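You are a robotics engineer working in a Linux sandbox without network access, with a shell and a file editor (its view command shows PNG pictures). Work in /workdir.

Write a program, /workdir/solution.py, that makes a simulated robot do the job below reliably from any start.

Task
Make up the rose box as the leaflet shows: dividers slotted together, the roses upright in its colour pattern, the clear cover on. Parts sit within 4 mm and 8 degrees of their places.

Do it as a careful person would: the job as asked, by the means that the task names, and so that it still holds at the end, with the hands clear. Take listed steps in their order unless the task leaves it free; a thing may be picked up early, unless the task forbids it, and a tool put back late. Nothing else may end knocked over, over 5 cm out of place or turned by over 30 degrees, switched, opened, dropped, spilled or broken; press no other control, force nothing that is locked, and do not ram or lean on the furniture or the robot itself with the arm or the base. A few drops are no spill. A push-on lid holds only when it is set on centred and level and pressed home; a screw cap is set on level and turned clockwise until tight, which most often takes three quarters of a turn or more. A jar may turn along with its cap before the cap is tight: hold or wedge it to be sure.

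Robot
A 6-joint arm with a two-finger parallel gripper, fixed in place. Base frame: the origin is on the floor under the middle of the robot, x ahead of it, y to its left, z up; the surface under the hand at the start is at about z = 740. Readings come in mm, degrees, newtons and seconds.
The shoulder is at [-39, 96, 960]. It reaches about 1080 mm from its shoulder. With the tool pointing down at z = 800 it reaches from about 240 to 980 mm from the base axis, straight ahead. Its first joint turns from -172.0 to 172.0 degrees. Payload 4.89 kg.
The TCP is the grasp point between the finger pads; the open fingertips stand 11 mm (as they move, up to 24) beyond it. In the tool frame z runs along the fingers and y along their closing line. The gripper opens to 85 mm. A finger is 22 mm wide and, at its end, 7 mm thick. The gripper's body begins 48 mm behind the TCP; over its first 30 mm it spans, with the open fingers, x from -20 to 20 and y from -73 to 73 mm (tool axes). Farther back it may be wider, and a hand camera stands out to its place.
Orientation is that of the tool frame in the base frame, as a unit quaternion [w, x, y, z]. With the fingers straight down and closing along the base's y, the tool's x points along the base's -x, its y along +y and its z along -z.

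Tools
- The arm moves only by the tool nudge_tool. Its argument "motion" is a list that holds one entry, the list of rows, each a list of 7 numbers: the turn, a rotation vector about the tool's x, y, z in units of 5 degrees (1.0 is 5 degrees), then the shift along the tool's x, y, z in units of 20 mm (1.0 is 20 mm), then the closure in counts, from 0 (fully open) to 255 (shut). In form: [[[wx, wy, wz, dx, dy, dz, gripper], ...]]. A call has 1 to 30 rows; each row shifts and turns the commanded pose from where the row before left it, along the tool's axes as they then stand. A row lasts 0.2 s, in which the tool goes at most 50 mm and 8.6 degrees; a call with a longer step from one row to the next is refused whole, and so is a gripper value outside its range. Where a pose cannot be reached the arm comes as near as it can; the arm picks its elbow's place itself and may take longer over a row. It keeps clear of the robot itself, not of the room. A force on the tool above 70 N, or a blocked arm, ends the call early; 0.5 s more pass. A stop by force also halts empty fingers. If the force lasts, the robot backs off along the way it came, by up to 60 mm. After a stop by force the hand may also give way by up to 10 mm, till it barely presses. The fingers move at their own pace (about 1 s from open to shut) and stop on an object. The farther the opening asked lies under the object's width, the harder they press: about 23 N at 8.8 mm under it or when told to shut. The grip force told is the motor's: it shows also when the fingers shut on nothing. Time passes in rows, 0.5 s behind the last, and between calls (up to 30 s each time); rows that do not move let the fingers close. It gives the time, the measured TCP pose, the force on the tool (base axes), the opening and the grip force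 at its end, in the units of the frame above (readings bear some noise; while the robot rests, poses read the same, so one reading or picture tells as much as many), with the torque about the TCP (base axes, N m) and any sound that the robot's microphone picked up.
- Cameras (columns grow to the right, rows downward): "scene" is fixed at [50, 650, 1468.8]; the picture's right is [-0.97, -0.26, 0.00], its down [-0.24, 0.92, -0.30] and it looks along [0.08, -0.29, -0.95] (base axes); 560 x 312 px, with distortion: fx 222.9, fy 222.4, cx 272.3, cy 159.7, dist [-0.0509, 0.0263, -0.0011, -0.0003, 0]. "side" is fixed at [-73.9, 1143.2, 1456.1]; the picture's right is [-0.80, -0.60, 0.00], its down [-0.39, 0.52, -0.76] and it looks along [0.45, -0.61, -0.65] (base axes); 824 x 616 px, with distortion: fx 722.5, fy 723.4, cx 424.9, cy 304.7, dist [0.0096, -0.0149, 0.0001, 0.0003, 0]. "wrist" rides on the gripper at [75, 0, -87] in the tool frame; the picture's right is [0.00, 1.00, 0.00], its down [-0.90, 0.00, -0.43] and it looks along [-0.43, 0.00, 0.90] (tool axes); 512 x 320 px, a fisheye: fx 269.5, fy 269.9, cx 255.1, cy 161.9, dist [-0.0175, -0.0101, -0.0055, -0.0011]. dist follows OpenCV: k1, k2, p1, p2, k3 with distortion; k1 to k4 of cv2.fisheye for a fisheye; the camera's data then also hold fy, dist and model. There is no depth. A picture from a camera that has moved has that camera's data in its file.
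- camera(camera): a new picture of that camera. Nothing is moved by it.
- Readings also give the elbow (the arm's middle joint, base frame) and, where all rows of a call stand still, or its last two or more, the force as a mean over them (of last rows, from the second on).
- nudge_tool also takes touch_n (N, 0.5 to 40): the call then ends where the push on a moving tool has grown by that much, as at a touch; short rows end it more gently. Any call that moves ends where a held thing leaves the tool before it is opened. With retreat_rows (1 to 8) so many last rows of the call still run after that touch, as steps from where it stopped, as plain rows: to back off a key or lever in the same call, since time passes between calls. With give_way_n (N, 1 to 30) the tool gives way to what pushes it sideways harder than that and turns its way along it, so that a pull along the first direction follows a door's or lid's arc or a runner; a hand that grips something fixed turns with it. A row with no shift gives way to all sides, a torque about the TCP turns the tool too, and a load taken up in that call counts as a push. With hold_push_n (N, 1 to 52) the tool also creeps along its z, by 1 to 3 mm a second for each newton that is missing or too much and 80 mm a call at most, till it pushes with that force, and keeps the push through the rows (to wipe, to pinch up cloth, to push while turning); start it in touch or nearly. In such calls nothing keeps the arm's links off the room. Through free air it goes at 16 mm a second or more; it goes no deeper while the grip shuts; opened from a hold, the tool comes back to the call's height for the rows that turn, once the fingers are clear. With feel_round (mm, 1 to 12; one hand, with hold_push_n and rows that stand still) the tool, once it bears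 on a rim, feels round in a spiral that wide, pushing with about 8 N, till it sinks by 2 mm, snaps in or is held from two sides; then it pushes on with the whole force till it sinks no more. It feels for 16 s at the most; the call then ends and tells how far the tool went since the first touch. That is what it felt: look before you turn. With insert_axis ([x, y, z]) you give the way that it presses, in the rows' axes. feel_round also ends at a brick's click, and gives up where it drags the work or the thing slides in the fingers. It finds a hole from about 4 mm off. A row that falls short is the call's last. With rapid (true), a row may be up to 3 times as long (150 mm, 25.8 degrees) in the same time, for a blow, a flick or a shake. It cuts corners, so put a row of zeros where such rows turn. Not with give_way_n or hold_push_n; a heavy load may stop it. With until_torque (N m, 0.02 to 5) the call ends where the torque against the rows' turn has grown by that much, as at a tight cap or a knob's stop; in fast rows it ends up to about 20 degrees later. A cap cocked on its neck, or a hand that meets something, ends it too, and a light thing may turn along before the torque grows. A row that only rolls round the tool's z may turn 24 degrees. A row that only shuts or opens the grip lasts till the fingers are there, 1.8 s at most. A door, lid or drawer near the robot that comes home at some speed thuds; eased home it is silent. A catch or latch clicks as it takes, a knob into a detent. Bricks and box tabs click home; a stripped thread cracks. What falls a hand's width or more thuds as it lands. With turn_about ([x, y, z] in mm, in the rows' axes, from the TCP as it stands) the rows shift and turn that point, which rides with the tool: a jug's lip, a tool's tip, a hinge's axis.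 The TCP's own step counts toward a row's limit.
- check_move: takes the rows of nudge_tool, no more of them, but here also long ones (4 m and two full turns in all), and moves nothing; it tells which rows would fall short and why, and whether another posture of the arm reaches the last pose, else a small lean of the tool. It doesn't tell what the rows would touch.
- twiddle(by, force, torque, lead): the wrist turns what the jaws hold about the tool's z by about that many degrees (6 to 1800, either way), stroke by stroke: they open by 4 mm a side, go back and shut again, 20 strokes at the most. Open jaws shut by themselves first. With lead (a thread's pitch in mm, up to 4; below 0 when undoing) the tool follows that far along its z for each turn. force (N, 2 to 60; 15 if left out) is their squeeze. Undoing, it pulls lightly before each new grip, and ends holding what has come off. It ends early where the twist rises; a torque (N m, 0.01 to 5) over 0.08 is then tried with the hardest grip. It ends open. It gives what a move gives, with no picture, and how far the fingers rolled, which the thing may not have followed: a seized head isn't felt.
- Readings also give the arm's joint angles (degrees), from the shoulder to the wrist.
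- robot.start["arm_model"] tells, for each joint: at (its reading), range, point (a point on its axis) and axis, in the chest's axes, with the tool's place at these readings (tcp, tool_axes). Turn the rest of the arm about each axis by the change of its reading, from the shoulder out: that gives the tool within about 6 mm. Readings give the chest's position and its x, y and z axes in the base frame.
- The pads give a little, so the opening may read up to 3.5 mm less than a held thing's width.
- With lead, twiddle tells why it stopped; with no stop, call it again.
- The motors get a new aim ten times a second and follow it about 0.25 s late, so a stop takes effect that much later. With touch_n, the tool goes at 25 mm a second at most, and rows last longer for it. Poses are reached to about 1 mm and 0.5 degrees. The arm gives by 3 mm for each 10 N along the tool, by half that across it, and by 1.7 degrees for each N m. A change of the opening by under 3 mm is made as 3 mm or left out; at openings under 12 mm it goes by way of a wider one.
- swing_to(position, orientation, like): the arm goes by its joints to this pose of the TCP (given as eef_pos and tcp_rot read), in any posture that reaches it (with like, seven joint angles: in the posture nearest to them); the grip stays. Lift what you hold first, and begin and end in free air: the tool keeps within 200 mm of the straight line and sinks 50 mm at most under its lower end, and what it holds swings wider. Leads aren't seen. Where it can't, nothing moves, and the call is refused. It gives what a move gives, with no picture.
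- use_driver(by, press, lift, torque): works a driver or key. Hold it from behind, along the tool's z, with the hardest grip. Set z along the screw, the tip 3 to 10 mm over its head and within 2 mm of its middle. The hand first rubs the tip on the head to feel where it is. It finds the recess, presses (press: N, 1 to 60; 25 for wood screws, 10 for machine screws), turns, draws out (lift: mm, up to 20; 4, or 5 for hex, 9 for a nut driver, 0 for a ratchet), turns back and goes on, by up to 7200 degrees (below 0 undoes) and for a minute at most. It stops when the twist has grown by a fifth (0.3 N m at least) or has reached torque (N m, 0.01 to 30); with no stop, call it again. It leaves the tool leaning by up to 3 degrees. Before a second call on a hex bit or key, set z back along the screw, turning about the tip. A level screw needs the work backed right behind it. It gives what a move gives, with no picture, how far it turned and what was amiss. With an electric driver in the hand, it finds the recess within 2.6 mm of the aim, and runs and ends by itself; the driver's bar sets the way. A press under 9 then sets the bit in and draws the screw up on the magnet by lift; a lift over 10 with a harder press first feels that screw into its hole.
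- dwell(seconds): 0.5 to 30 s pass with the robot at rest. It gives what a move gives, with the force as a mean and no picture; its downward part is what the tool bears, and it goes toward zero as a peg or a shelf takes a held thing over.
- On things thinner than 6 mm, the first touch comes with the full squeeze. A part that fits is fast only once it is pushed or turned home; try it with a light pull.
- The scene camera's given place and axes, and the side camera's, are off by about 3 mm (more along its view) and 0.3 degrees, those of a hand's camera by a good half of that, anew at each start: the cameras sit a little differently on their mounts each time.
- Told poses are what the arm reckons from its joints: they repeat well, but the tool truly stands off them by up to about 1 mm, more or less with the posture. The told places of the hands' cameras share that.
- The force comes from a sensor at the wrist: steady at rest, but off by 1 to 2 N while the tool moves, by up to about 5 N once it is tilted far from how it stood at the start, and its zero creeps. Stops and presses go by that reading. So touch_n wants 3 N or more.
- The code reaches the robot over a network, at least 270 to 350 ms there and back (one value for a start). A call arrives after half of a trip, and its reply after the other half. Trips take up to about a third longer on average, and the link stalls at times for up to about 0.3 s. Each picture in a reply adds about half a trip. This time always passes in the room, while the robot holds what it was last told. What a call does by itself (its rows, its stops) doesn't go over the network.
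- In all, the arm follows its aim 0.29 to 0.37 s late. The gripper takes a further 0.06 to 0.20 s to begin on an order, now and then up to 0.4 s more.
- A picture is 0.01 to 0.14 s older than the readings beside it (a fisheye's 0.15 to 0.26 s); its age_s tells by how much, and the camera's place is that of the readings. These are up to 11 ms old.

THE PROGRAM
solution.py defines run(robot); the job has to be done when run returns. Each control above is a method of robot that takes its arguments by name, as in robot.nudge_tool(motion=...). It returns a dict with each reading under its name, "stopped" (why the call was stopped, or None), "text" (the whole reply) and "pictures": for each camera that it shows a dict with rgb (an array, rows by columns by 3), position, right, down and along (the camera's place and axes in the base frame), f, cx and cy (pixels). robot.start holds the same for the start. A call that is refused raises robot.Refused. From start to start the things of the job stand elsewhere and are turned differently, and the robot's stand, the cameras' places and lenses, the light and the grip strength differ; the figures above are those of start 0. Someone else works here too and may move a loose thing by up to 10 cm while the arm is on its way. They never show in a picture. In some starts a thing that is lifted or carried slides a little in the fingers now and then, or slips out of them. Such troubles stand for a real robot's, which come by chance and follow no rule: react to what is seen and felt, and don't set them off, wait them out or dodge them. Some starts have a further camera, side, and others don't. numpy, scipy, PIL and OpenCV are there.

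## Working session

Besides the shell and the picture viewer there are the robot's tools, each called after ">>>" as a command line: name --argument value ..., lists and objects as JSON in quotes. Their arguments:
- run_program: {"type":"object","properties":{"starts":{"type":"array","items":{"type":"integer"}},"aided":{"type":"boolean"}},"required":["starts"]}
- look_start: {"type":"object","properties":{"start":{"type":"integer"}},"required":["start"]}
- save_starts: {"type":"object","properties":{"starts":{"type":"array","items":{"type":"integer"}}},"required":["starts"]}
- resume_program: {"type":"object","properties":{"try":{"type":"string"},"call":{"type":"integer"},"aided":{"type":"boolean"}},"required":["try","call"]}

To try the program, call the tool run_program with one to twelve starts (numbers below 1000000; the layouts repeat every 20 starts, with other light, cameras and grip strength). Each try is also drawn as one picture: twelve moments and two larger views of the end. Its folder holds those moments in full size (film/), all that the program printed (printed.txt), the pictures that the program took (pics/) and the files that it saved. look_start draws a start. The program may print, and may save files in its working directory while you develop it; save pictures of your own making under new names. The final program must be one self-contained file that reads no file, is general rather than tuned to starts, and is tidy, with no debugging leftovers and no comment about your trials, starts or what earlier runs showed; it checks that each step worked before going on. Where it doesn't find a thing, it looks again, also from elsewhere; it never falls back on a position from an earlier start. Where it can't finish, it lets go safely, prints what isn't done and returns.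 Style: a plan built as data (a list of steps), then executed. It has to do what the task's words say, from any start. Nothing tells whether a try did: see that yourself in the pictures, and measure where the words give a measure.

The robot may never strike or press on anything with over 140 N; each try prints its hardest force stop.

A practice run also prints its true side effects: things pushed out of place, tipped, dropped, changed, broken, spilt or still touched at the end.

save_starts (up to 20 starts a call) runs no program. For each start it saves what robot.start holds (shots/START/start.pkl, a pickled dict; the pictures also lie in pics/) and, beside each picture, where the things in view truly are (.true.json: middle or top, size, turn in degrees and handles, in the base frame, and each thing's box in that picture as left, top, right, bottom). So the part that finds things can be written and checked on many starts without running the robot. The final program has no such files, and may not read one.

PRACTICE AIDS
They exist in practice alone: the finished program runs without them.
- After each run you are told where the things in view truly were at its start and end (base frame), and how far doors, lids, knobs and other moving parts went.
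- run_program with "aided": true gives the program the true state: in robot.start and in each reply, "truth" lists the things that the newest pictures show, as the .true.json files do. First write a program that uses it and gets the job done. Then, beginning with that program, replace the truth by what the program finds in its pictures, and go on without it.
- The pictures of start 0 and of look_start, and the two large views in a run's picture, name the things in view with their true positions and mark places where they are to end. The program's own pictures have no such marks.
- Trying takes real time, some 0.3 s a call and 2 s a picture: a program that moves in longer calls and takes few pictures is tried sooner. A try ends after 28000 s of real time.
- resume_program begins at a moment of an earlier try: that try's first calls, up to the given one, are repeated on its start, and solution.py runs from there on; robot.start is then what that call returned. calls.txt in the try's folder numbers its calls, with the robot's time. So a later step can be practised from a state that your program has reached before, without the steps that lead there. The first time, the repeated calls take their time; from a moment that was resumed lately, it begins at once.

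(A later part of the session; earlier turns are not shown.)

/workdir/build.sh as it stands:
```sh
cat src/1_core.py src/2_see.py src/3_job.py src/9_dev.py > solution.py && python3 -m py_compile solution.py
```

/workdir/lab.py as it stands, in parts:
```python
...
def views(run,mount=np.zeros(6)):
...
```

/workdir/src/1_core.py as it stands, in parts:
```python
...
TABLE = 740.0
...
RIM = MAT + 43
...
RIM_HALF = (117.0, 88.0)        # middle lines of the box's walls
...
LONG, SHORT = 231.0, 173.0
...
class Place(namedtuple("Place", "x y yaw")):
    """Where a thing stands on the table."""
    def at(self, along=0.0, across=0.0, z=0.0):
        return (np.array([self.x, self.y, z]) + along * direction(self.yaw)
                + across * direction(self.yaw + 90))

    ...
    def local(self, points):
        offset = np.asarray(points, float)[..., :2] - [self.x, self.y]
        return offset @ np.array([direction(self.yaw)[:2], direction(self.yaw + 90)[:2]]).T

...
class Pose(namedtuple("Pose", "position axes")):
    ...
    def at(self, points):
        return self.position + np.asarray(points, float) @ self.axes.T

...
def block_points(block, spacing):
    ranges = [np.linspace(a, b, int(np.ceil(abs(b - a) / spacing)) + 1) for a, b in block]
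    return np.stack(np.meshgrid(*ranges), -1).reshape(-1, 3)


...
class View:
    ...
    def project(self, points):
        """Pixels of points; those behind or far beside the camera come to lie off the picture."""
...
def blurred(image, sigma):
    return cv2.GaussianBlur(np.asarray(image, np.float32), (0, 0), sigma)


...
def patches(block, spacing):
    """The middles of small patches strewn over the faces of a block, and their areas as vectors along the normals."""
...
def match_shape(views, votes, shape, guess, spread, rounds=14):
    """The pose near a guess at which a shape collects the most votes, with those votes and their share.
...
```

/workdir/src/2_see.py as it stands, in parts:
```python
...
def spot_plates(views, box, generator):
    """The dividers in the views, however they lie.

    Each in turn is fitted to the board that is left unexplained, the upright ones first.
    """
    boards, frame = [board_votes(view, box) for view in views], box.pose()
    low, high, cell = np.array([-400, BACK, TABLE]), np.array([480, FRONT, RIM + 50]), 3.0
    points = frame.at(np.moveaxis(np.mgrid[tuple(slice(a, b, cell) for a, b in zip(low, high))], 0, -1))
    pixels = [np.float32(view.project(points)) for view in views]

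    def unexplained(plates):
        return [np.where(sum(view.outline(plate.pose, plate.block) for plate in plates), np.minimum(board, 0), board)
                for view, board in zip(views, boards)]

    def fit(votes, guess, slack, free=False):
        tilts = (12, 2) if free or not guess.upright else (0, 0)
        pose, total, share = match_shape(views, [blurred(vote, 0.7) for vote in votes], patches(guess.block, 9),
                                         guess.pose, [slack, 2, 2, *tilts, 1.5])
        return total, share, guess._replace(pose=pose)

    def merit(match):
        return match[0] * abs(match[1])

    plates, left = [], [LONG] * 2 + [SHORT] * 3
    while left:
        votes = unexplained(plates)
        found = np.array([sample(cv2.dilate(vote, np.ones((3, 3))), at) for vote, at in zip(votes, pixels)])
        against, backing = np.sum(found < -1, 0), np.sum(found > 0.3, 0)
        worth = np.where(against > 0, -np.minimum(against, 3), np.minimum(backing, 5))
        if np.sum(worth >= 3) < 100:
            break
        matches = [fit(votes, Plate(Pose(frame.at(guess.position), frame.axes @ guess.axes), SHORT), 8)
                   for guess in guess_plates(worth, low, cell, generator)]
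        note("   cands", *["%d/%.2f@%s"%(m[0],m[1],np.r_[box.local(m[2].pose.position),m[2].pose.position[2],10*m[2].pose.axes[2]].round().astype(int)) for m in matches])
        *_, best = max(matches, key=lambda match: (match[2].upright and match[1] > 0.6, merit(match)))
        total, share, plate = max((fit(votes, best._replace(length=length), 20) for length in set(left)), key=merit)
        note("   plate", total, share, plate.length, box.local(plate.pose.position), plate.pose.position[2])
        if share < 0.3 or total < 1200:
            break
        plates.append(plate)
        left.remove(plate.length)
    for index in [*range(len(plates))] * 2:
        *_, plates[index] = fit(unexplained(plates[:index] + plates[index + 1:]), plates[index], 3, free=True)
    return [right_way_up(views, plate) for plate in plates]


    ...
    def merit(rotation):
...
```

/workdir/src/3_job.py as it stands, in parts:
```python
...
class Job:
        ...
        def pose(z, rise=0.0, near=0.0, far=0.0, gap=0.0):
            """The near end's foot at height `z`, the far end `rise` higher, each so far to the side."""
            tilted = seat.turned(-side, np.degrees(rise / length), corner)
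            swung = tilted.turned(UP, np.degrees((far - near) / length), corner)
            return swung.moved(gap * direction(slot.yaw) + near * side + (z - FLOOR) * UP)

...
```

```bash
cd /workdir && cat src/4_exp.py src/8_inject.py src/9_dev.py t42.py t43.py f43.sh show.sh lab.py; nproc
```

```text
INJECT={}; SEED=1
SCEN={0:'mat',1:'mat',2:'box',3:'lean',4:'leanshort',5:'blocks',6:'mat',7:'box2',8:'roses',9:'leanshort'}
LAY={}
def run(robot):
    job=Job(robot); arm=job.arm; rng=_INJ['rng']
    job.find_box(); job.survey()
    kind=KINDS[int(rng.integers(len(KINDS)))]
    length=LONG if kind in('lean','box') or kind=='mat' and rng.random()<0.5 else SHORT
    if kind=='box2':
        for step in PLAN[3:5]: step.action(job,*step.arguments)
    place=job.searching(lambda: job.find_divider(length))
    v=job.box.local(place.at())[1]; want=-119 if length==LONG else -15
    shift=(want-v)*direction(job.box.yaw+90); place=Place(place.x+shift[0],place.y+shift[1],place.yaw)
    top=MAT+DIVIDER_HEIGHT
    job.take_divider(divider_pose(place,length,top)); g=arm.pose
    arm.move(arm.aim.moved(40*UP),10)
    ax=direction(job.box.yaw); p0=place.pose(MAT+17)
    if kind in('lean','leanshort'):
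        sg=1 if length==LONG else -1
        goal=p0.moved(16*UP).turned(ax,-sg*25,place.at(z=MAT+16)).moved(-sg*4*direction(job.box.yaw+90))
    elif kind=='blocks':
        goal=p0.moved(30*UP).turned(ax,-35,place.at(z=MAT+30)).moved(-105*direction(job.box.yaw+90))
    else:
        to={'mat':job.box.shifted(-100,-128,rng.uniform(-5,5)),'box':job.box.shifted(rng.uniform(-15,15),rng.uniform(-30,30),rng.uniform(-15,15)),
            'box2':job.box.shifted(rng.uniform(-40,40),0,rng.uniform(30,90)),'roses':job.box.shifted(280,100,rng.uniform(-40,40))}[kind].facing(place.yaw)
        goal=to.pose(850).turned(direction(to.yaw),rng.choice([-35,35]),to.at(z=850))
    note('SCENARIO',kind,length)
    arm.travel(arm.within_reach(g.along_with(p0,goal)),arm.aim.position[2] if kind[:4]=='lean' else TRAVEL,20)
    job.held=job.held._replace(opening=30); job.let_go(); job.recover()
    left=carry_out(job,PLAN[2:4]+PLAN[4:8]*(FULL or length==SHORT))
    note('LEFT',len(left)); job.look_into_box()
KINDS=['mat','mat','box','lean','leanshort','blocks','box2','roses']; FULL=1


# dev only: fault injection
import zlib as _z
_INJ={'left':None,'rng':None,'count':Counter()}
_take0,_send0,_init0=Job.take,Arm._send,Job.__init__
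def _kind(grip,opening): return 'rose' if grip else 'divider' if opening<=16 else 'cover'
def _take(self,pose,opening,grip,check,*a,**k):
    _INJ['left']=None
    _take0(self,pose,opening,grip,check,*a,**k)
    import inspect
    names=[f.function for f in inspect.stack()[:5]]
    kind=next((k for k,f in (('rose','move_rose'),('divider','move_divider'),('cover','move_cover')) if f in names),None)
    if kind in INJECT:
        p,lo,hi,most=INJECT[kind]
        if _INJ['rng'].random()<p and _INJ['count'][kind]<most:
            _INJ['left']=int(_INJ['rng'].integers(lo,hi)); _INJ['kind']=kind
def _send(self,rows,**limits):
    left=_INJ['left']
    if left is not None and not _JOB[0].held: left=_INJ['left']=None
    if left is None or not any(abs(x)>1e-9 for r in rows for x in r[:6]): return _send0(self,rows,**limits)
    if left>=len(rows):
        _INJ['left']-=len(rows); return _send0(self,rows,**limits)
    _INJ['left']=None; _INJ['count'][_INJ['kind']]+=1
    wide=min(self.width+(12 if _INJ['kind']!='divider' else 10),85)
    new=[*rows[:left],*[[*r[:6],wide] for r in rows[left:left+3]]]
    new+=[[0]*6+[wide]]*4
    note('INJECT',_INJ['kind'],left,len(rows))
    _send0(self,new,**limits)
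    self.aim=self.pose
    _send0(self,[[0]*6+[self.opening]])
    self.reading=dict(self.reading,stopped='stopped in row 1: the held thing left the tool; injected'); self.aim=self.pose
    return self.reading['stopped']
def _init1(self,robot):
    _init0(self,robot)
    _INJ['rng']=np.random.default_rng(_z.crc32(str((robot.start['eef_pos'],robot.start['joint angles'] if 'joint angles' in robot.start else 0,[np.asarray(p['rgb']).sum() for p in robot.start.get('pictures',{}).values()],SEED)).encode()))
Job.take,Arm._send,Job.__init__=_take,_send,_init1


import json as _json, traceback as _tb
np.set_printoptions(suppress=True,precision=2,linewidth=220)
_F=open('dev.txt','w')
def note(*a):
    def f(x):
        if isinstance(x,Place): return 'P(%.1f,%.1f,%.2f)'%tuple(x)
        if isinstance(x,(float,np.floating)): return '%.2f'%x
        if isinstance(x,(list,tuple)): return '('+' '.join(f(y) for y in x)+')'
        return str(x)
    print(*[f(x) for x in a],file=_F,flush=True)
class _Log:
    def __init__(s,r): s._r=r; s.start=r.start; s.Refused=r.Refused; s.n=0; s.last=r.start; s.f=open('log.jsonl','w'); s.truth=r.start.get('truth')
    def __getattr__(s,name):
        def call(**kw):
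            r=getattr(s._r,name)(**kw); s.n+=1
            if 'truth' in r: s.truth=r['truth']
            if 'eef_pos' in r:
                s.last=r
                extra={k:v for k,v in kw.items() if k!='motion'}
                note('   #%d'%s.n,'t',r['t'],str(r['eef_pos']),'F',str(r['contact_force']),'M',str(r['moment']),'w',r['gripper_width'],r['finger_force'],extra or '',(r['stopped'] or '')[:120], str([l for l in r['text'].split('\n') if 'sound' in l or 'short' in l or 'felt' in l] or ''))
            if name=='camera':
                p=r['pictures'][kw['camera']]
                s.f.write(_json.dumps({'n':s.n,'cam':kw['camera'],'pos':[float(x) for x in p['position']],'eef':s.last['eef_pos'],'rot':s.last['tcp_rot'],'w':s.last['gripper_width'],'truth':r.get('truth'),'mount':[float(x) for x in _JOB[0].mount] if _JOB else [0]*6})+'\n'); s.f.flush()
                note('   #%d'%s.n,'picture',kw['camera'])
            return r
        return call
_JOB=[]
_init=Job.__init__
def _i(self,*a,**k): _init(self,*a,**k); _JOB[:]=[self]
Job.__init__=_i
_run=run
def run(robot):
    try: _run(_Log(robot))
    except Exception:
        note(_tb.format_exc()); raise
from lab import *
import re,time
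exec(open('src/3_job.py').read())
st=pickle.load(open('shots/0/start.pkl','rb'))
def mk(r):
    vs=views(r); txt=open(f'runs/{r}/dev.txt').read()
    box=Place(*map(float,re.findall(r'box P\((.*?)\)',txt)[-1].split(',')))
    k=int(re.findall(r'#(\d+) picture wrist\nsurvey',txt)[-1])
    use=[v for v in vs if v.log['n']>k]; sv=[v for v in vs if v.log['n']<=k][-5:]
    class R: start=st; Refused=Exception
    j=Job(R); j.box=j.bench=box; j.views=sv
    seen=[(apart(rose.head,view.position),rose) for view in sv for rose in spot_roses(view) if j.on_bench(rose.head)]
    for _,rose in sorted(seen,key=lambda e:e[0]):
        if all(apart(rose.head,o.head)>32 for o in j.roses): j.roses.append(rose)
    j.cover=search_cover(sv,box,650)
    return j,use,sv,vs[-1].log['truth']
if __name__=='__main__':
  for r in sys.argv[1:]:
    j,use,sv,T=mk(r); t0=time.time()
    P=spot_plates(sv+use,j.box,j.generator); t1=time.time()
    F=[p for p in P if not j.stands_well(p)]
    print(r,len(P),'fallen',len(F),'%.0fs'%(t1-t0))
    for p in F:
        t=min((t for t in T if 'divider' in t['name']),key=lambda t:np.linalg.norm(p.pose.position-t['centre']))
        print('  ',p.length,t['name'][:5],(p.pose.position-t['centre']),p.pose.axes[2],t['tilt'])
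        j.roses=[rose for rose in j.roses if rose.colour!='white' or all(o.distance(np.array([*rose.head[:2],o.pose.position[2]]))>15 for o in P)]
        ob=j.obstacles(level=FLOOR)+[o for o in P if o is not p]
        w=j.grasp_by_faces(p,ob)
        if w: print('   along %.0f open %.0f slant %.0f room %.1f'%((w[0].position-w[2].position)@w[2].axes[:,0],w[1],np.degrees(np.arccos(-w[0].axes[2,2])),clearances(w[0],(w[1],),ob).min()),'%.0fs'%(time.time()-t1))
        else: print('   no face grasp')
        pl=j.free_place(LONG,ob+j.obstacles()); print('   ',j.box.local(pl.at()),pl.yaw-j.box.yaw)
# dry-run of the righting logic on a recorded round of views: t43.py run round
from t42 import *
class Stop(Exception): pass
def rounds(r):
    vs=views(r); txt=open(f'runs/{r}/dev.txt').read()
    out=[]
    for m in re.finditer(r'#(\d+) picture wrist\n(?:   (?:plate|notch).*\n)+plates',txt):
        k=int(m.group(1)); box=Place(*map(float,re.findall(r'box P\((.*?)\)',txt[:m.start()])[-1].split(',')))
        prev=[v for v in vs if v.log['n']<=k]; out.append((box,prev[-16:],prev[-21:-16]))
    return out
for arg in sys.argv[1:]:
    r,i=arg.split(':'); box,use,sv=rounds(r)[int(i)]
    class R: start=st; Refused=Exception
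    j=Job(R); j.box=j.bench=box; j.views=sv
    seen=[(apart(rose.head,view.position),rose) for view in sv for rose in spot_roses(view) if j.on_bench(rose.head)]
    for _,rose in sorted(seen,key=lambda e:e[0]):
        if all(apart(rose.head,o.head)>32 for o in j.roses): j.roses.append(rose)
    j.cover=search_cover(sv,box,650)
    it=iter(use); j.survey=lambda:None; j.look_from=lambda *a:next(it)
    keep=globals().setdefault("NOTE",note)
    def note(*a):
        if a[0].strip() not in('plate','notch','free'): keep(*a)
    P=j.find_plates(); F=sorted((p for p in P if not j.stands_well(p)),key=lambda p:p.pose.axes[2,2])
    print(arg,len(P),[(p.length,box.local(p.pose.position),round(p.pose.position[2]),p.pose.axes[2]) for p in F])
    def stop(*a,**k): print('   go',j.vain.__name__,box.local(a[0].position),'slant %.0f'%np.degrees(np.arccos(-a[0].axes[2,2]))); raise Stop
    j.arm.travel=stop
    try: F and j.right_one(F,P)
    except Stop: pass
    except Setback as e: print('   ',e)
    note=keep
sed 's/np.float64//g; s/array//g; s/\(\.[0-9][0-9]\)[0-9]*/\1/g' | grep -v notch | cut -c1-170
# usage: show.sh run  -> condensed log
grep -v "^   #" runs/$1/dev.txt | grep -v "blobs\|^  box" | cut -c1-${2:-150}
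import json, glob, pickle, numpy as np, cv2, sys
from PIL import Image
np.set_printoptions(suppress=True,precision=2,linewidth=220)
def note(*a): print(*a)
exec(open('src/1_core.py').read()); exec(open('src/2_see.py').read())
def loadpic(f):
    d=json.load(open(f[:-4]+'.json')); d['rgb']=np.array(Image.open(f).convert('RGB')); return d
def views(run,mount=np.zeros(6)):
    fs=sorted(glob.glob(f'runs/{run}/pics/*_wrist.png'))
    fs=[f for f in fs if not f.endswith('000_wrist.png')]
    L=[json.loads(l) for l in open(f'runs/{run}/log.jsonl')]
    L=[l for l in L if l['cam']=='wrist']
    out=[]
    for f,l in zip(fs[-len(L):],L):
        w,x,y,z=l['rot']
        v=View(loadpic(f),np.array(l.get('mount',mount),float),Pose(np.array(l['eef']),Rotation.from_quat([x,y,z,w]).as_matrix()),l['w']); v.file=f; v.log=l
        out.append(v)
    t=measure_tint(out[:5])
    for v in out: v.rgb=np.float32(v.rgb/t); v.tint=t
    return out
def truth(s):
    T={}
    for f in glob.glob(f'shots/{s}/**/*.true.json',recursive=True):
        d=json.load(open(f))
        for t in (d if isinstance(d,list) else d.get('things',[])): T[t['name']]=t
    return T
def save(ims,out,cols=2,scale=1):
    ims=[np.clip(i,0,255).astype(np.uint8) for i in ims]
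    ims=[np.dstack([i]*3) if i.ndim==2 else i for i in ims]
    h=max(i.shape[0] for i in ims); w=max(i.shape[1] for i in ims)
    W=np.zeros((h*((len(ims)+cols-1)//cols),w*cols,3),np.uint8)
    for k,i in enumerate(ims): W[(k//cols)*h:(k//cols)*h+i.shape[0],(k%cols)*w:(k%cols)*w+i.shape[1]]=i
    Image.fromarray(W).resize((int(W.shape[1]*scale),int(W.shape[0]*scale)),Image.LANCZOS).save(out)
MOUNTS={0:[0.05,1.24,1.49,.2,-.17,-.03],6:[1.14,-.12,.29,.2,.15,.03],9:[.33,1.94,2.45,.1,-.18,-.02],15:[.53,-1.12,.91,.15,-.15,-.01],16:[1.38,-.38,-1.82,.03,-.34,-.02]}
2
```

```bash
cd /workdir && cat > t44.py <<'EOF'
# plate finder on recorded rounds; prints all plates
from lab import *
import re,time
def rounds(r):
    vs=views(r); txt=open(f'runs/{r}/dev.txt').read(); out=[]
    if r.startswith('022'):
        box=Place(*map(float,re.findall(r'box P\((.*?)\)',txt)[-1].split(',')))
        k=int(re.findall(r'#(\d+) picture wrist\nsurvey',txt)[-1])
        return [(box,[v for v in vs if v.log['n']>k])]
    for m in re.finditer(r'#(\d+) picture wrist\n(?:   (?:plate|notch|cands).*\n)+plates',txt):
        k=int(m.group(1)); box=Place(*map(float,re.findall(r'box P\((.*?)\)',txt[:m.start()])[-1].split(',')))
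        out.append((box,[v for v in vs if v.log['n']<=k][-16:]))
    return out
V='-v' in sys.argv
if __name__=='__main__':
  for arg in [a for a in sys.argv[1:] if a!='-v']:
    r,i=(arg+':0').split(':')[:2]; box,use=rounds(r)[int(i)]; T=use[-1].log.get('truth'); log=[]
    def note(*a):
        if V: print(*a)
        if a[0].strip()=='plate': log.append('%d/%.2f'%(a[1],a[2]))
    t0=time.time(); P=spot_plates(use,box,np.random.default_rng(0))
    def d(p):
        s='%s(%d,%d,%d|%d,%d)'%('L' if p.length==LONG else 's',*box.local(p.pose.position).round(),round(p.pose.position[2]),*np.degrees(np.arcsin(p.pose.axes[2,[0,1]])).round())
        if T:
            t=min((t for t in T if 'divider' in t['name']),key=lambda t:np.linalg.norm(p.pose.position-t['centre'])); e=np.linalg.norm(p.pose.position-t['centre'])
            if e>4 or ('long' in t['name'])!=(p.length==LONG): s+='!%d%s'%(e,t['name'][0])
        return s
    print(arg[9:],'%ds'%(time.time()-t0),*map(d,P),*log[len(P):])
EOF
python3 - <<'EOF'
import json
for r in ['024_start143','022_start102']:
    l=[json.loads(x) for x in open(f'/workdir/runs/{r}/log.jsonl')]
    print(r,len(l),l[-1]['truth'] is not None)
EOF
ls runs | tail -22
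```

```text
024_start143 145 False
022_start102 30 True
022_start101
022_start102
022_start103
022_start104
022_start105
022_start106
022_start107
022_start108
022_start109
022_start110
022_start115
023_start120
023_start121
023_start125
024_start140
024_start142
024_start143
024_start144
024_start147
024_start148
024_start149
024_start151
```

```bash
cd /workdir && python3 - <<'EOF'
import re
s=open('src/2_see.py').read()
s=s.replace("""        tilts = (12, 2) if free or not guess.upright else (0, 0)
        pose, total, share = match_shape(views, [blurred(vote, 0.7) for vote in votes], patches(guess.block, 9),
                                         guess.pose, [slack, 2, 2, *tilts, 1.5])
""","""        pose, total, share = match_shape(views, [blurred(vote, 0.7) for vote in votes], patches(guess.block, 9),
                                         guess.pose, [slack, 2, *((2, 12, 2) if free or not guess.upright else (0, 0, 0)), 1.5])
""")
s=s.replace("""        *_, best = max(matches, key=lambda match: (match[2].upright and match[1] > 0.6, merit(match)))
""","""        *_, best = max(matches, key=merit)
""")
open('src/2_see.py','w').write(s)
EOF
(python3 t44.py 024_start143:0 024_start143:1 024_start143:2 024_start144:0 024_start147:0 > a.txt 2>&1 &  python3 t44.py 024_start148:0 024_start148:1 024_start149:0 024_start149:3 024_start151:0 > b.txt 2>&1; wait); cat a.txt b.txt
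```

```text
   cands 46036/0.98@[ 258 -108  767    0  -10   -1] 46073/0.98@[ 257 -108  767    0  -10   -1] 17434/0.98@[ 266 -102  768    0    0   10] 12379/0.83@[287 -67 768   0   0  10] 11394/0.78@[286 -41 768   0   0  10] 14317/0.85@[287 -15 769   0   0  10]
   plate 55845.83036099946 0.9865892233193961 231.0 [ 286.34 -108.93] 763.4265634801669
   cands 10349/0.68@[286 -14 764   0   1  10] 9089/0.59@[284 -41 772   0   0  10] 14206/0.85@[285 -15 768   0   0  10] 11422/0.79@[286 -41 768   0   0  10] 12377/0.83@[287 -67 769   0   0  10] 11420/0.79@[286 -41 769   0   0  10]
   plate 14204.938482275069 0.848545333254228 173.0 [284.78 -15.16] 768.4999999691323
   cands 12442/0.85@[287 -68 768   0   0  10] 9530/0.62@[286 -40 768   0  -1  10] 11393/0.78@[286 -41 768   0   0  10] 12459/0.84@[286 -67 768   0   0  10] 11422/0.79@[286 -41 768   0   0  10] 12456/0.84@[286 -67 769   0   0  10]
   plate 12442.085821023182 0.8448889518437703 173.0 [286.91 -67.52] 768.4749821369622
   cands 11716/0.83@[286 -41 767   0   0  10] 11716/0.83@[286 -41 767   0   0  10] 11422/0.79@[286 -41 768   0   0  10] 11390/0.78@[286 -41 768   0   0  10] 11393/0.78@[286 -41 769   0   0  10] 608/0.41@[312 -94 769   0   0  10]
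   plate 11722.712615312896 0.8261266083977435 173.0 [285.69 -40.94] 767.2625557183172
   cands 723/0.66@[ 299 -126  746    0   -1   10] 1049/0.83@[310 -96 760   1  -1  10] 606/0.40@[312 -94 769   0   0  10] 351/0.35@[272 -95 768   0   0  10] 2796/0.61@[-117    1  769    0    0   10] 2100/0.51@[117   1 768   0   0  10]
   plate -3086.1134193375137 -0.28832323442197627 231.0 [-116.4    22.64] 768.5000003005623
   notch 7.54546585342397
   notch 0.02112804878267628
143:0 99s L(286,-109,763|0,-82) s(285,-15,767|0,0) s(287,-68,768|0,-1) s(286,-41,767|0,-1)
   cands 47139/0.99@[ 258 -107  768    0  -10   -1] 46988/0.98@[ 259 -107  769    0   10   -1] 17486/0.98@[ 266 -102  768    0    0   10] 17491/0.98@[ 266 -103  769    0    0   10] 17489/0.99@[ 269 -102  768    0    0   10] 17492/0.98@[ 266 -103  769    0    0   10]
   plate 56544.53684506494 0.981935624362105 231.0 [ 285.64 -108.22] 765.4687859251818
   cands 11935/0.85@[285 -41 767   0   0  10] 6640/0.35@[286 -15 773   0  -3  10] 14153/0.84@[285 -15 768   0   0  10] 12322/0.82@[285 -68 769   0   0  10] 11649/0.80@[287 -41 768   0   0  10] 12320/0.82@[285 -68 768   0   0  10]
   plate 14156.260297244631 0.8425531857113706 173.0 [284.81 -15.33] 768.4999999776186
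   cands 12511/0.84@[285 -68 769   0   0  10] 11932/0.85@[285 -41 767   0   0  10] 12325/0.82@[285 -68 768   0   0  10] 11647/0.80@[287 -41 769   0   0  10] 12320/0.82@[285 -68 768   0   0  10] 11643/0.80@[287 -41 768   0   0  10]
   plate 12508.604090103228 0.8436480828926134 173.0 [284.97 -67.67] 769.0794439597894
   cands 11930/0.85@[285 -41 767   0   0  10] 2148/0.85@[ 310 -126  748    0   -1   10] 11647/0.80@[287 -41 769   0   0  10] 11647/0.80@[286 -41 768   0   0  10] 775/0.53@[266 -94 768   0   0  10] 605/0.56@[312 -94 768   0   0  10]
   plate 11932.264999293342 0.8496465334976809 173.0 [284.85 -40.89] 767.425346147222
   cands 2150/0.85@[ 310 -126  748    0   -1   10] 910/0.88@[289 -99 748   0  -2  10] 858/0.49@[262 -94 769   0   0  10] 605/0.57@[312 -94 768   0   0  10] 2300/0.56@[117   1 768   0   0  10] 858/0.50@[262 -94 768   0   0  10]
   plate 1622.2369733519422 0.41798567106677226 231.0 [ 291.49 -126.19] 747.3880925181044
   notch 4.19153407352824
   notch 3.0240474049777597
143:1 113s L(287,-105,764|-1,-81) s(285,-15,767|0,0) s(285,-68,769|0,-1) s(285,-41,767|0,1) L(287,-124,749|0,-12)
   cands 43589/0.99@[ 296 -107  768    0   10    1] 43594/0.99@[ 296 -107  768    0   10    1] 16396/0.96@[ 295 -102  768    0    0   10] 16630/0.98@[272 -96 768   0   0  10] 12700/0.84@[286 -67 768   0   0  10] 11590/0.80@[286 -41 769   0   0  10]
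   plate 49027.16786891998 0.9856867867290859 231.0 [ 323.91 -109.67] 763.4754061271879
   cands 11863/0.83@[286 -41 767   0   0  10] 12822/0.85@[286 -67 769   0   0  10] 12699/0.84@[286 -67 768   0   0  10] 11591/0.80@[286 -41 768   0   0  10] 14358/0.84@[285 -15 769   0   0  10] 3665/0.73@[263 -93 769   0   0  10]
   plate 14358.81384243878 0.8444943554653164 173.0 [285.16 -15.15] 768.5000000088646
   cands 11705/0.82@[288 -41 767   0   0  10] 12824/0.85@[286 -67 769   0   0  10] 12696/0.84@[286 -67 769   0   0  10] 11411/0.77@[287 -41 769   0   0  10] 3689/0.69@[259 -93 769   0   0  10] 3667/0.73@[263 -93 769   0   0  10]
   plate 12823.690762330338 0.8548952881559946 173.0 [286.36 -67.39] 769.4051892095151
   cands 11859/0.83@[286 -41 767   0   0  10] 3678/0.81@[259 -94 765   0   0  10] 11588/0.80@[286 -41 768   0   0  10] 3529/0.74@[263 -93 768   0   0  10] 3529/0.74@[263 -93 769   0   0  10] 11586/0.80@[286 -41 768   0   0  10]
   plate 11861.034498254663 0.828476299950969 173.0 [286.35 -40.66] 767.4782101804115
   cands 3730/0.78@[258 -93 767   0   0  10] 3361/0.76@[258 -96 756   2   0  10] 3529/0.74@[263 -93 768   0   0  10] 3529/0.74@[263 -93 769   0   0  10] 2751/0.60@[-116    4  769    0    0   10] 2272/0.56@[117   0 768   0   0  10]
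   plate 4139.755984545246 0.7243509319344515 231.0 [287.34 -93.02] 766.3508631436035
   notch 0.001198288015853352
   notch 7.706635947535016
143:2 107s L(324,-112,764|0,-88) s(285,-15,767|0,0) s(287,-67,768|1,1) s(286,-41,767|0,-1) L(286,-93,766|-1,-1)
   cands 32614/0.91@[ -96 -107  754    0   10    2] 32822/0.91@[ -98 -107  755    0  -10    3] 12855/0.78@[272 -91 768   0   0  10] 13279/0.78@[286 -14 769   0   0  10] 12155/0.78@[-106 -100  768    0    0   10] 11998/0.78@[284 -66 769   0   0  10]
   plate 41335.51926949332 0.891311261673352 231.0 [-100.82 -107.3 ] 755.2930890072458
   cands 12297/0.78@[273 -92 763   0   0  10] 10875/0.57@[285 -14 769   0  -1  10] 12650/0.77@[268 -91 768   0   0  10] 13342/0.79@[287 -14 768   0   0  10] 12014/0.79@[287 -66 768   0   0  10] 9920/0.67@[284 -39 768   0   0  10]
   plate 13344.524077009344 0.7861570507912516 173.0 [286.52 -13.55] 768.4999999800934
   cands 9769/0.51@[282 -66 773   0   1  10] 12397/0.78@[268 -92 764   0  -1  10] 12857/0.78@[272 -91 768   0   0  10] 12647/0.77@[268 -91 768   0   0  10] 12014/0.79@[287 -66 768   0   0  10] 9920/0.67@[284 -39 768   0   0  10]
   plate 15341.690766398091 0.7476484587405506 231.0 [287.32 -90.97] 768.4999995372374
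   cands 11779/0.82@[287 -66 768   0   0  10] 10496/0.74@[287 -39 767   0   0  10] 9920/0.67@[284 -39 768   0   0  10] 11486/0.78@[287 -66 768   0   0  10] 2264/0.59@[-407  102  769    0    0   10] 11454/0.77@[284 -66 768   0   0  10]
   plate 11780.598343818985 0.8199807458084745 173.0 [286.96 -65.76] 767.5848916604788
   cands 10340/0.73@[285 -39 767   0   0  10] 2622/0.71@[-401   56  773    6    1    8] 10080/0.68@[287 -39 769   0   0  10] 10084/0.68@[287 -39 769   0   0  10] 2233/0.61@[-411  105  768    0    0   10] 1973/0.50@[-392   98  768    0    0   10]
   plate 10302.23252955675 0.7285165629565185 173.0 [286.66 -38.95] 767.0103137685329
   notch 8.897682845087898
   notch 0.033408111274938444
144:0 98s L(-101,-107,755|1,-75) s(287,-13,767|0,0) L(287,-91,766|0,0) s(287,-66,767|0,1) s(285,-39,767|0,1)
   cands 34862/0.98@[ -74 -145  752    0   -9    3] 34424/0.97@[ -78 -146  751    0   10    3] 12891/0.75@[287 -15 769   0   0  10] 11513/0.74@[286 -68 769   0   0  10] 10296/0.67@[286 -41 768   0   0  10] 11273/0.69@[281 -93 768   0   0  10]
   plate 42201.983757798414 0.9781135277459551 231.0 [-100.52 -148.46] 750.4560441593884
   cands 11094/0.68@[281 -93 768   0   0  10] 13102/0.76@[283 -15 768   0   0  10] 11525/0.75@[287 -68 768   0   0  10] 12895/0.75@[287 -15 768   0   0  10] 11612/0.71@[272 -93 769   0   0  10] 10494/0.70@[286 -41 769   0   0  10]
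   plate 13099.517938860236 0.7636225503117633 173.0 [283.4  -15.15] 767.9963585853272
   cands 6236/0.32@[288 -67 767   0  -1  10] 11897/0.75@[272 -94 769   0   0  10] 11513/0.74@[286 -68 768   0   0  10] 10500/0.70@[286 -41 769   0   0  10] 11272/0.69@[281 -93 768   0   0  10] 11316/0.68@[264 -93 769   0   0  10]
   plate 14580.800748332054 0.7371185541940353 231.0 [287.31 -93.45] 768.5119129963516
   cands 10014/0.66@[285 -68 766   0  -1  10] 9361/0.59@[286 -41 770   0  -1  10] 11270/0.74@[287 -68 768   0   0  10] 10500/0.70@[286 -41 769   0   0  10] 10292/0.67@[286 -41 769   0   0  10] 2414/0.55@[-116    4  769    0    0   10]
   plate 11272.688492917818 0.7415264503933211 173.0 [287.39 -67.88] 768.4999999596731
   cands 8374/0.51@[285 -41 772   0  -1  10] 10332/0.68@[286 -41 768   0   0  10] 10500/0.70@[286 -41 769   0   0  10] 10292/0.67@[286 -41 769   0   0  10] 2332/0.52@[-117   -2  769    0    0   10] 2183/0.53@[117  -2 769   0   0  10]
   plate 10497.825998243383 0.6954728907727729 173.0 [285.7  -41.14] 768.5000000596847
   notch 0.004741523095476603
   notch 4.071108306928383
147:0 100s L(-101,-148,751|2,72) s(283,-15,768|0,1) L(287,-94,768|0,1) s(287,-68,769|1,1) s(286,-41,768|0,-1)
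   cands 12448/0.70@[279 -93 764   0   1  10] 25919/0.97@[-28 -22 794   2   0  10] 13469/0.83@[268 -93 768   0   0  10] 12246/0.80@[287 -68 769   0   0  10] 11075/0.75@[285 -41 768   0   0  10] 12919/0.75@[286 -15 768   0   0  10]
   plate 32079.94002219696 0.9362424671573778 231.0 [ -9.25 -25.06] 790.6581311828523
   cands 12037/0.78@[269 -94 761   0  -1  10] 14400/0.89@[271 -93 766   0   0  10] 12916/0.75@[286 -15 768   0   0  10] 13465/0.83@[268 -93 768   0   0  10] 12262/0.79@[285 -68 768   0   0  10] 11075/0.75@[285 -41 768   0   0  10]
   plate 17229.405098486135 0.8637429877817703 231.0 [287.26 -93.2 ] 765.708297128234
   cands 11702/0.82@[286 -68 768   0   0  10] 11317/0.78@[285 -41 768   0   0  10] 12800/0.75@[286 -15 769   0   0  10] 11361/0.78@[287 -68 769   0   0  10] 11075/0.75@[285 -41 768   0   0  10] 11077/0.75@[285 -41 769   0   0  10]
   plate 11707.477517702524 0.8203024638711914 173.0 [285.61 -67.84] 767.5412748982261
   cands 11262/0.78@[286 -41 768   0   0  10] 12024/0.68@[286 -15 764   0   0  10] 12806/0.75@[286 -15 769   0   0  10] 11027/0.75@[286 -41 769   0   0  10] 12802/0.75@[286 -15 769   0   0  10] 11075/0.75@[285 -41 769   0   0  10]
   plate 12805.297807535579 0.7490388446758705 173.0 [286.28 -15.26] 768.5000000100495
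   cands 11319/0.78@[285 -41 768   0   0  10] 11261/0.78@[286 -41 768   0   0  10] 11075/0.75@[285 -41 768   0   0  10] 11077/0.75@[285 -41 769   0   0  10] 1887/0.47@[-117   -2  769    0    0   10] 2345/0.57@[117  -2 769   0   0  10]
   plate 11319.233785259114 0.7824677039028085 173.0 [285.05 -40.89] 767.6289300679016
148:0 100s L(-9,-25,791|10,0) L(288,-93,766|0,0) s(286,-68,768|0,-1) s(286,-15,767|0,-1) s(285,-41,768|0,1)
   cands 14081/0.88@[271 -93 765   0   0  10] 14163/0.80@[-155  -25  764    0    0   10] 13257/0.81@[260 -93 768   0   0  10] 13948/0.73@[-154  -33  769    0    0   10] 13258/0.81@[260 -93 769   0   0  10] 12192/0.80@[287 -68 769   0   0  10]
   plate 16985.188550782572 0.8627428277824514 231.0 [286.19 -93.45] 765.1674842924107
   cands 14919/0.82@[-154  -32  766    0    0   10] 11401/0.81@[287 -68 768   0   0  10] 13787/0.72@[-154  -32  769    0    0   10] 10986/0.74@[286 -41 769   0   0  10] 12819/0.75@[286 -15 769   0   0  10] 11203/0.78@[287 -68 769   0   0  10]
   plate 17568.988360140687 0.8215354560884939 231.0 [-154.33   -7.12] 765.8594399093113
   cands 11489/0.66@[286 -15 770   0  -1  10] 11524/0.79@[284 -41 767   0   0  10] 11096/0.74@[285 -41 768   0   0  10] 11200/0.78@[287 -68 769   0   0  10] 12819/0.75@[286 -15 769   0   0  10] 11278/0.78@[286 -68 769   0   0  10]
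   plate 12822.948074671374 0.7487358926911933 173.0 [286.11 -15.21] 768.5000000070827
   cands 11449/0.80@[286 -68 768   0   0  10] 7328/0.42@[285 -42 763   0   1  10] 11201/0.78@[287 -68 769   0   0  10] 11096/0.74@[285 -41 768   0   0  10] 11201/0.78@[287 -68 769   0   0  10] 10984/0.73@[286 -41 768   0   0  10]
   plate 11449.924091664923 0.7986873873822314 173.0 [285.53 -67.88] 767.9772162624564
   cands 11538/0.80@[285 -41 767   0   0 -10] 11526/0.79@[285 -41 767   0   0  10] 10986/0.74@[286 -41 769   0   0  10] 10982/0.73@[286 -41 768   0   0  10] -1289/-0.44@[-423  -26  769    0    0   10] 1610/0.49@[-116    4  769    0    0   10]
   plate 11540.296241149226 0.7977158311869957 173.0 [285.12 -41.01] 767.1288505748763
148:1 106s L(286,-93,766|0,0) L(-154,-7,766|0,0) s(286,-15,767|0,0) s(286,-68,768|1,-1) s(285,-41,767|0,-1)
   cands 22453/0.89@[274  95 763   0   7   7] 22373/0.89@[274  96 762   0   7   7] 13776/0.85@[ 272 -119  769    0    0   10] 11612/0.75@[286 -41 768   0   0  10] 13613/0.83@[ 267 -119  769    0    0   10] 11353/0.72@[285 -68 768   0   0  10]
   plate 22462.719878466054 0.8867507710945681 173.0 [274.08  95.44] 762.942388530456
   cands 14079/0.86@[ 272 -120  767    0    0   10] 13936/0.84@[280 -94 768   0   0  10] 13610/0.83@[ 267 -119  768    0    0   10] 11661/0.77@[287 -41 769   0   0  10] 13613/0.83@[ 267 -119  769    0    0   10] 11354/0.72@[285 -68 769   0   0  10]
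   plate 17304.962060573645 0.8502132906115002 231.0 [ 286.81 -119.83] 767.1748516898514
   cands 9256/0.60@[285 -69 764   0   1  10] 12586/0.81@[271 -94 766   0   0  10] 11664/0.77@[287 -41 769   0   0  10] 11393/0.72@[286 -68 768   0   0  10] 12289/0.82@[280 -94 768   0   0  10] 12455/0.82@[271 -94 768   0   0  10]
   plate 14984.831527004915 0.8028581159689213 231.0 [287.09 -93.84] 768.499999427467
   cands 11289/0.76@[285 -69 768   0   0  10] 11934/0.81@[287 -41 767   0   0  10] 11613/0.75@[286 -41 768   0   0  10] 10903/0.71@[285 -68 769   0   0  10] 10900/0.71@[285 -68 769   0   0  10] 2352/0.54@[-117   -2  769    0    0   10]
   plate 11945.079034287486 0.812181383903162 173.0 [286.69 -41.41] 767.4706248917181
   cands 11286/0.76@[285 -69 768   0   0  10] 11240/0.76@[286 -69 769   0   0  10] 10915/0.71@[286 -68 768   0   0  10] 10914/0.71@[286 -68 769   0   0  10] 2387/0.56@[-117    0  768    0    0   10] 2267/0.54@[117  -2 769   0   0  10]
   plate 11292.102726429282 0.7596323621978511 173.0 [285.38 -68.52] 768.3487961675607
   notch 2.5374499024845676
   notch 0.010952362039335847
149:0 103s s(274,95,763|1,44) L(287,-120,767|0,1) L(287,-94,768|0,0) s(287,-41,767|0,-1) s(285,-69,768|0,-2)
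   cands 22840/0.91@[274  96 763   0   7  -7] 21885/0.88@[270 100 760   0   8   7] 14008/0.85@[281 -93 768   0   0  10] 13524/0.81@[ 266 -119  768    0    0   10] 11722/0.76@[285 -41 768   0   0  10] 11879/0.76@[285 -68 768   0   0  10]
   plate 22844.878831712278 0.911017793814355 173.0 [273.73  95.91] 763.1471162093834
   cands 14031/0.85@[280 -93 769   0   0  10] 12887/0.78@[ 268 -119  770    0    0   10] 14141/0.85@[272 -93 768   0   0  10] 13656/0.83@[ 272 -119  768    0    0   10] 11721/0.76@[285 -41 768   0   0  10] 13520/0.81@[ 266 -119  768    0    0   10]
   plate 16966.60062146034 0.8255604978283443 231.0 [286.68 -93.32] 768.4999998684382
   cands 11102/0.75@[ 273 -120  762    0    0   10] 10325/0.63@[285 -41 772   0   0 -10] 12674/0.82@[ 272 -119  768    0    0   10] 11723/0.76@[285 -41 768   0   0  10] 11233/0.72@[285 -68 769   0   0  10] 12673/0.82@[ 272 -119  769    0    0   10]
   plate 15501.705698337522 0.8080961449481617 231.0 [ 286.72 -118.96] 768.4999998349731
   cands 8581/0.49@[287 -41 772   0  -1 -10] 11474/0.76@[285 -68 768   0   0  10] 11479/0.75@[287 -41 768   0   0  10] 11483/0.75@[285 -68 768   0   0  10] 11481/0.75@[287 -41 769   0   0  10] 2559/0.61@[-116    4  769    0    0   10]
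   plate 11478.70346103868 0.7623935781794691 173.0 [284.87 -67.88] 768.1008062540297
   cands 8482/0.48@[284 -41 773   0   0  10] 7763/0.47@[286 -40 762   0  -1  10] 11479/0.75@[287 -41 768   0   0  10] 2559/0.61@[-116    4  769    0    0   10] 2126/0.51@[116  -2 769   0   0  10] 11475/0.75@[287 -41 768   0   0  10]
   plate 11477.773029935033 0.7508369085205606 173.0 [286.54 -40.75] 768.4999999818128
   notch 0.012646313464312504
   notch 2.4870877827518587
149:3 100s s(274,96,763|0,-41) L(287,-93,767|0,1) L(287,-119,767|0,1) s(285,-68,768|0,2) s(287,-41,768|0,-1)
   cands 58075/0.97@[ 20 -10 792   0 -10   0] 20916/0.90@[  3  29 772   0   0  10] 11233/0.73@[286 -44 769   0   0  10] 20001/0.87@[  6  30 768   0   0  10] 19999/0.87@[  6  30 769   0   0  10] 10058/0.64@[285 -70 768   0   0  10]
   plate 58080.67883743053 0.9713095816685727 173.0 [19.59 -9.77] 791.9599345539318
   cands 14615/0.89@[-31  29 771   0   0  10] 9238/0.55@[286 -43 771   0   1  10] 11234/0.73@[286 -44 769   0   0  10] 13654/0.83@[-31  30 768   0   0  10] 9957/0.62@[284 -70 769   0   0  10] 13368/0.81@[  6  30 769   0   0  10]
   plate 19828.657336638636 0.8668244130673244 231.0 [ 2.31 29.24] 770.7275486182644
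   cands 8932/0.52@[286 -44 771   0   0  10] 6100/0.33@[287 -70 773   0   1  10] 11234/0.73@[286 -44 769   0   0  10] 9957/0.62@[284 -70 769   0   0  10] 8264/0.51@[ -9 -28 768   0   0  10] 8552/0.55@[-27 -28 769   0   0  10]
   plate 11234.213149364707 0.7297207032281973 173.0 [285.73 -43.73] 768.5000000338543
   cands 6116/0.33@[286 -70 773   0   0 -10] 10392/0.71@[-27 -28 772   0   1  10] 9957/0.62@[284 -70 769   0   0  10] 8261/0.51@[ -9 -28 768   0   0  10] 8552/0.55@[-27 -28 769   0   0  10] 8313/0.50@[ 19 -28 769   0   0  10]
   plate 15023.632806677957 0.7160663221906375 231.0 [ -3.25 -27.77] 771.5606723649049
   cands 9241/0.58@[285 -70 770   0   0 -10] 10185/0.67@[286 -71 767   0   0 -10] 9957/0.62@[284 -70 769   0   0  10] 1215/0.39@[117  -2 769   0   0  10] 962/0.36@[-117    1  768    0    0   10] -2031/-0.75@[-32  30 769   0   0  10]
   plate 10184.967149786768 0.6700824950576042 173.0 [285.83 -70.52] 767.0807590173584
   notch -0.017881921508151877
   notch 5.619209436006746
151:0 104s s(20,-10,792|-1,88) L(2,29,772|0,-1) s(286,-44,767|0,-1) L(-3,-28,772|0,4) s(286,-71,767|0,-1)
```

```bash
cd /workdir && python3 - <<'EOF'
s=open('src/2_see.py').read()
s=s.replace("""    Each in turn is fitted to the board that is left unexplained, the upright ones first.
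""","""    Each in turn is fitted to the board that those before it leave unexplained.
""")
s=s.replace("""    pixels = [np.float32(view.project(points)) for view in views]

    def unexplained""","""    pixels = [np.float32(view.project(points)) for view in views]
    in_wall = (np.abs(np.max(np.abs(box.local(points)) - RIM_HALF, -1)) < 8) & (points[..., 2] < RIM - 6)

    def unexplained""")
s=s.replace("""        return match[0] * abs(match[1])
""","""        total, share, plate = match
        return total * abs(share) * (plate.pose.at(block_points(plate.block, LONG))[:, 2].min() > TABLE - 2)
""")
s=s.replace("""        worth = np.where(against > 0, -np.minimum(against, 3), np.minimum(backing, 5))
""","""        worth = np.where(against > 0, -np.minimum(against, 3), np.minimum(backing, 5) * ~in_wall)
""")
s=s.replace("share < 0.3 or total < 1200","share < 0.3 or total < 600")
open('src/2_see.py','w').write(s)
s=open('t44.py').read()
s=s.replace("    t0=time.time(); P","    import lab; lab.note=note\n    t0=time.time(); P")
open('t44.py','w').write(s)
EOF
(python3 t44.py 024_start143:0 024_start143:1  024_start143:2 024_start148:0 > a.txt 2>&1 &  python3 t44.py 022_start102 022_start103 022_start104 022_start105 022_start106 > b.txt 2>&1; wait); cat a.txt b.txt | cut -c1-200 | head -30
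```

```text
143:0 115s L(286,-111,763|0,-87) s(286,-15,767|0,0) s(286,-68,768|1,1) s(285,-41,767|0,1) L(286,-93,767|1,5)
143:1 105s L(285,-112,764|0,-90) s(287,-15,767|0,0) s(285,-41,767|0,1) s(286,-68,768|1,1) L(286,-93,766|-1,-2)
143:2 99s L(324,-112,764|0,-88) s(285,-15,767|0,0) s(287,-67,768|1,1) s(286,-41,767|0,-1) L(286,-93,766|-1,-1)
148:0 91s L(-9,-25,791|10,0) L(288,-93,766|0,0) s(286,-15,767|0,1) s(286,-68,768|0,-1) s(286,-41,768|0,-1)
102 84s L(284,-81,771|0,-53) L(288,-119,767|0,1) s(287,-15,767|0,0) s(286,-41,767|0,0) s(285,-66,771|-1,-1)!4s
103 77s L(229,-89,788|11,0) s(287,-15,767|0,0) L(-2,-28,773|0,2) s(286,-67,767|1,0) s(285,-41,766|0,-1)
104 79s L(154,-63,798|17,0) L(288,-118,767|0,-1) s(286,-14,766|0,0) s(286,-40,767|1,-1) s(285,-67,766|0,1)
105 77s s(0,0,794|11,0) L(-3,29,772|0,0)!4l s(286,-15,767|0,-1) L(-3,-28,773|0,-3) s(284,-40,767|0,1)
106 66s L(285,-81,770|0,52) L(288,-119,766|0,0) s(287,-15,766|1,0) s(285,-41,767|0,-1) s(287,-67,774|1,2)!8s
```

```bash
cd /workdir && sh build.sh
```

```text
(no output)
```

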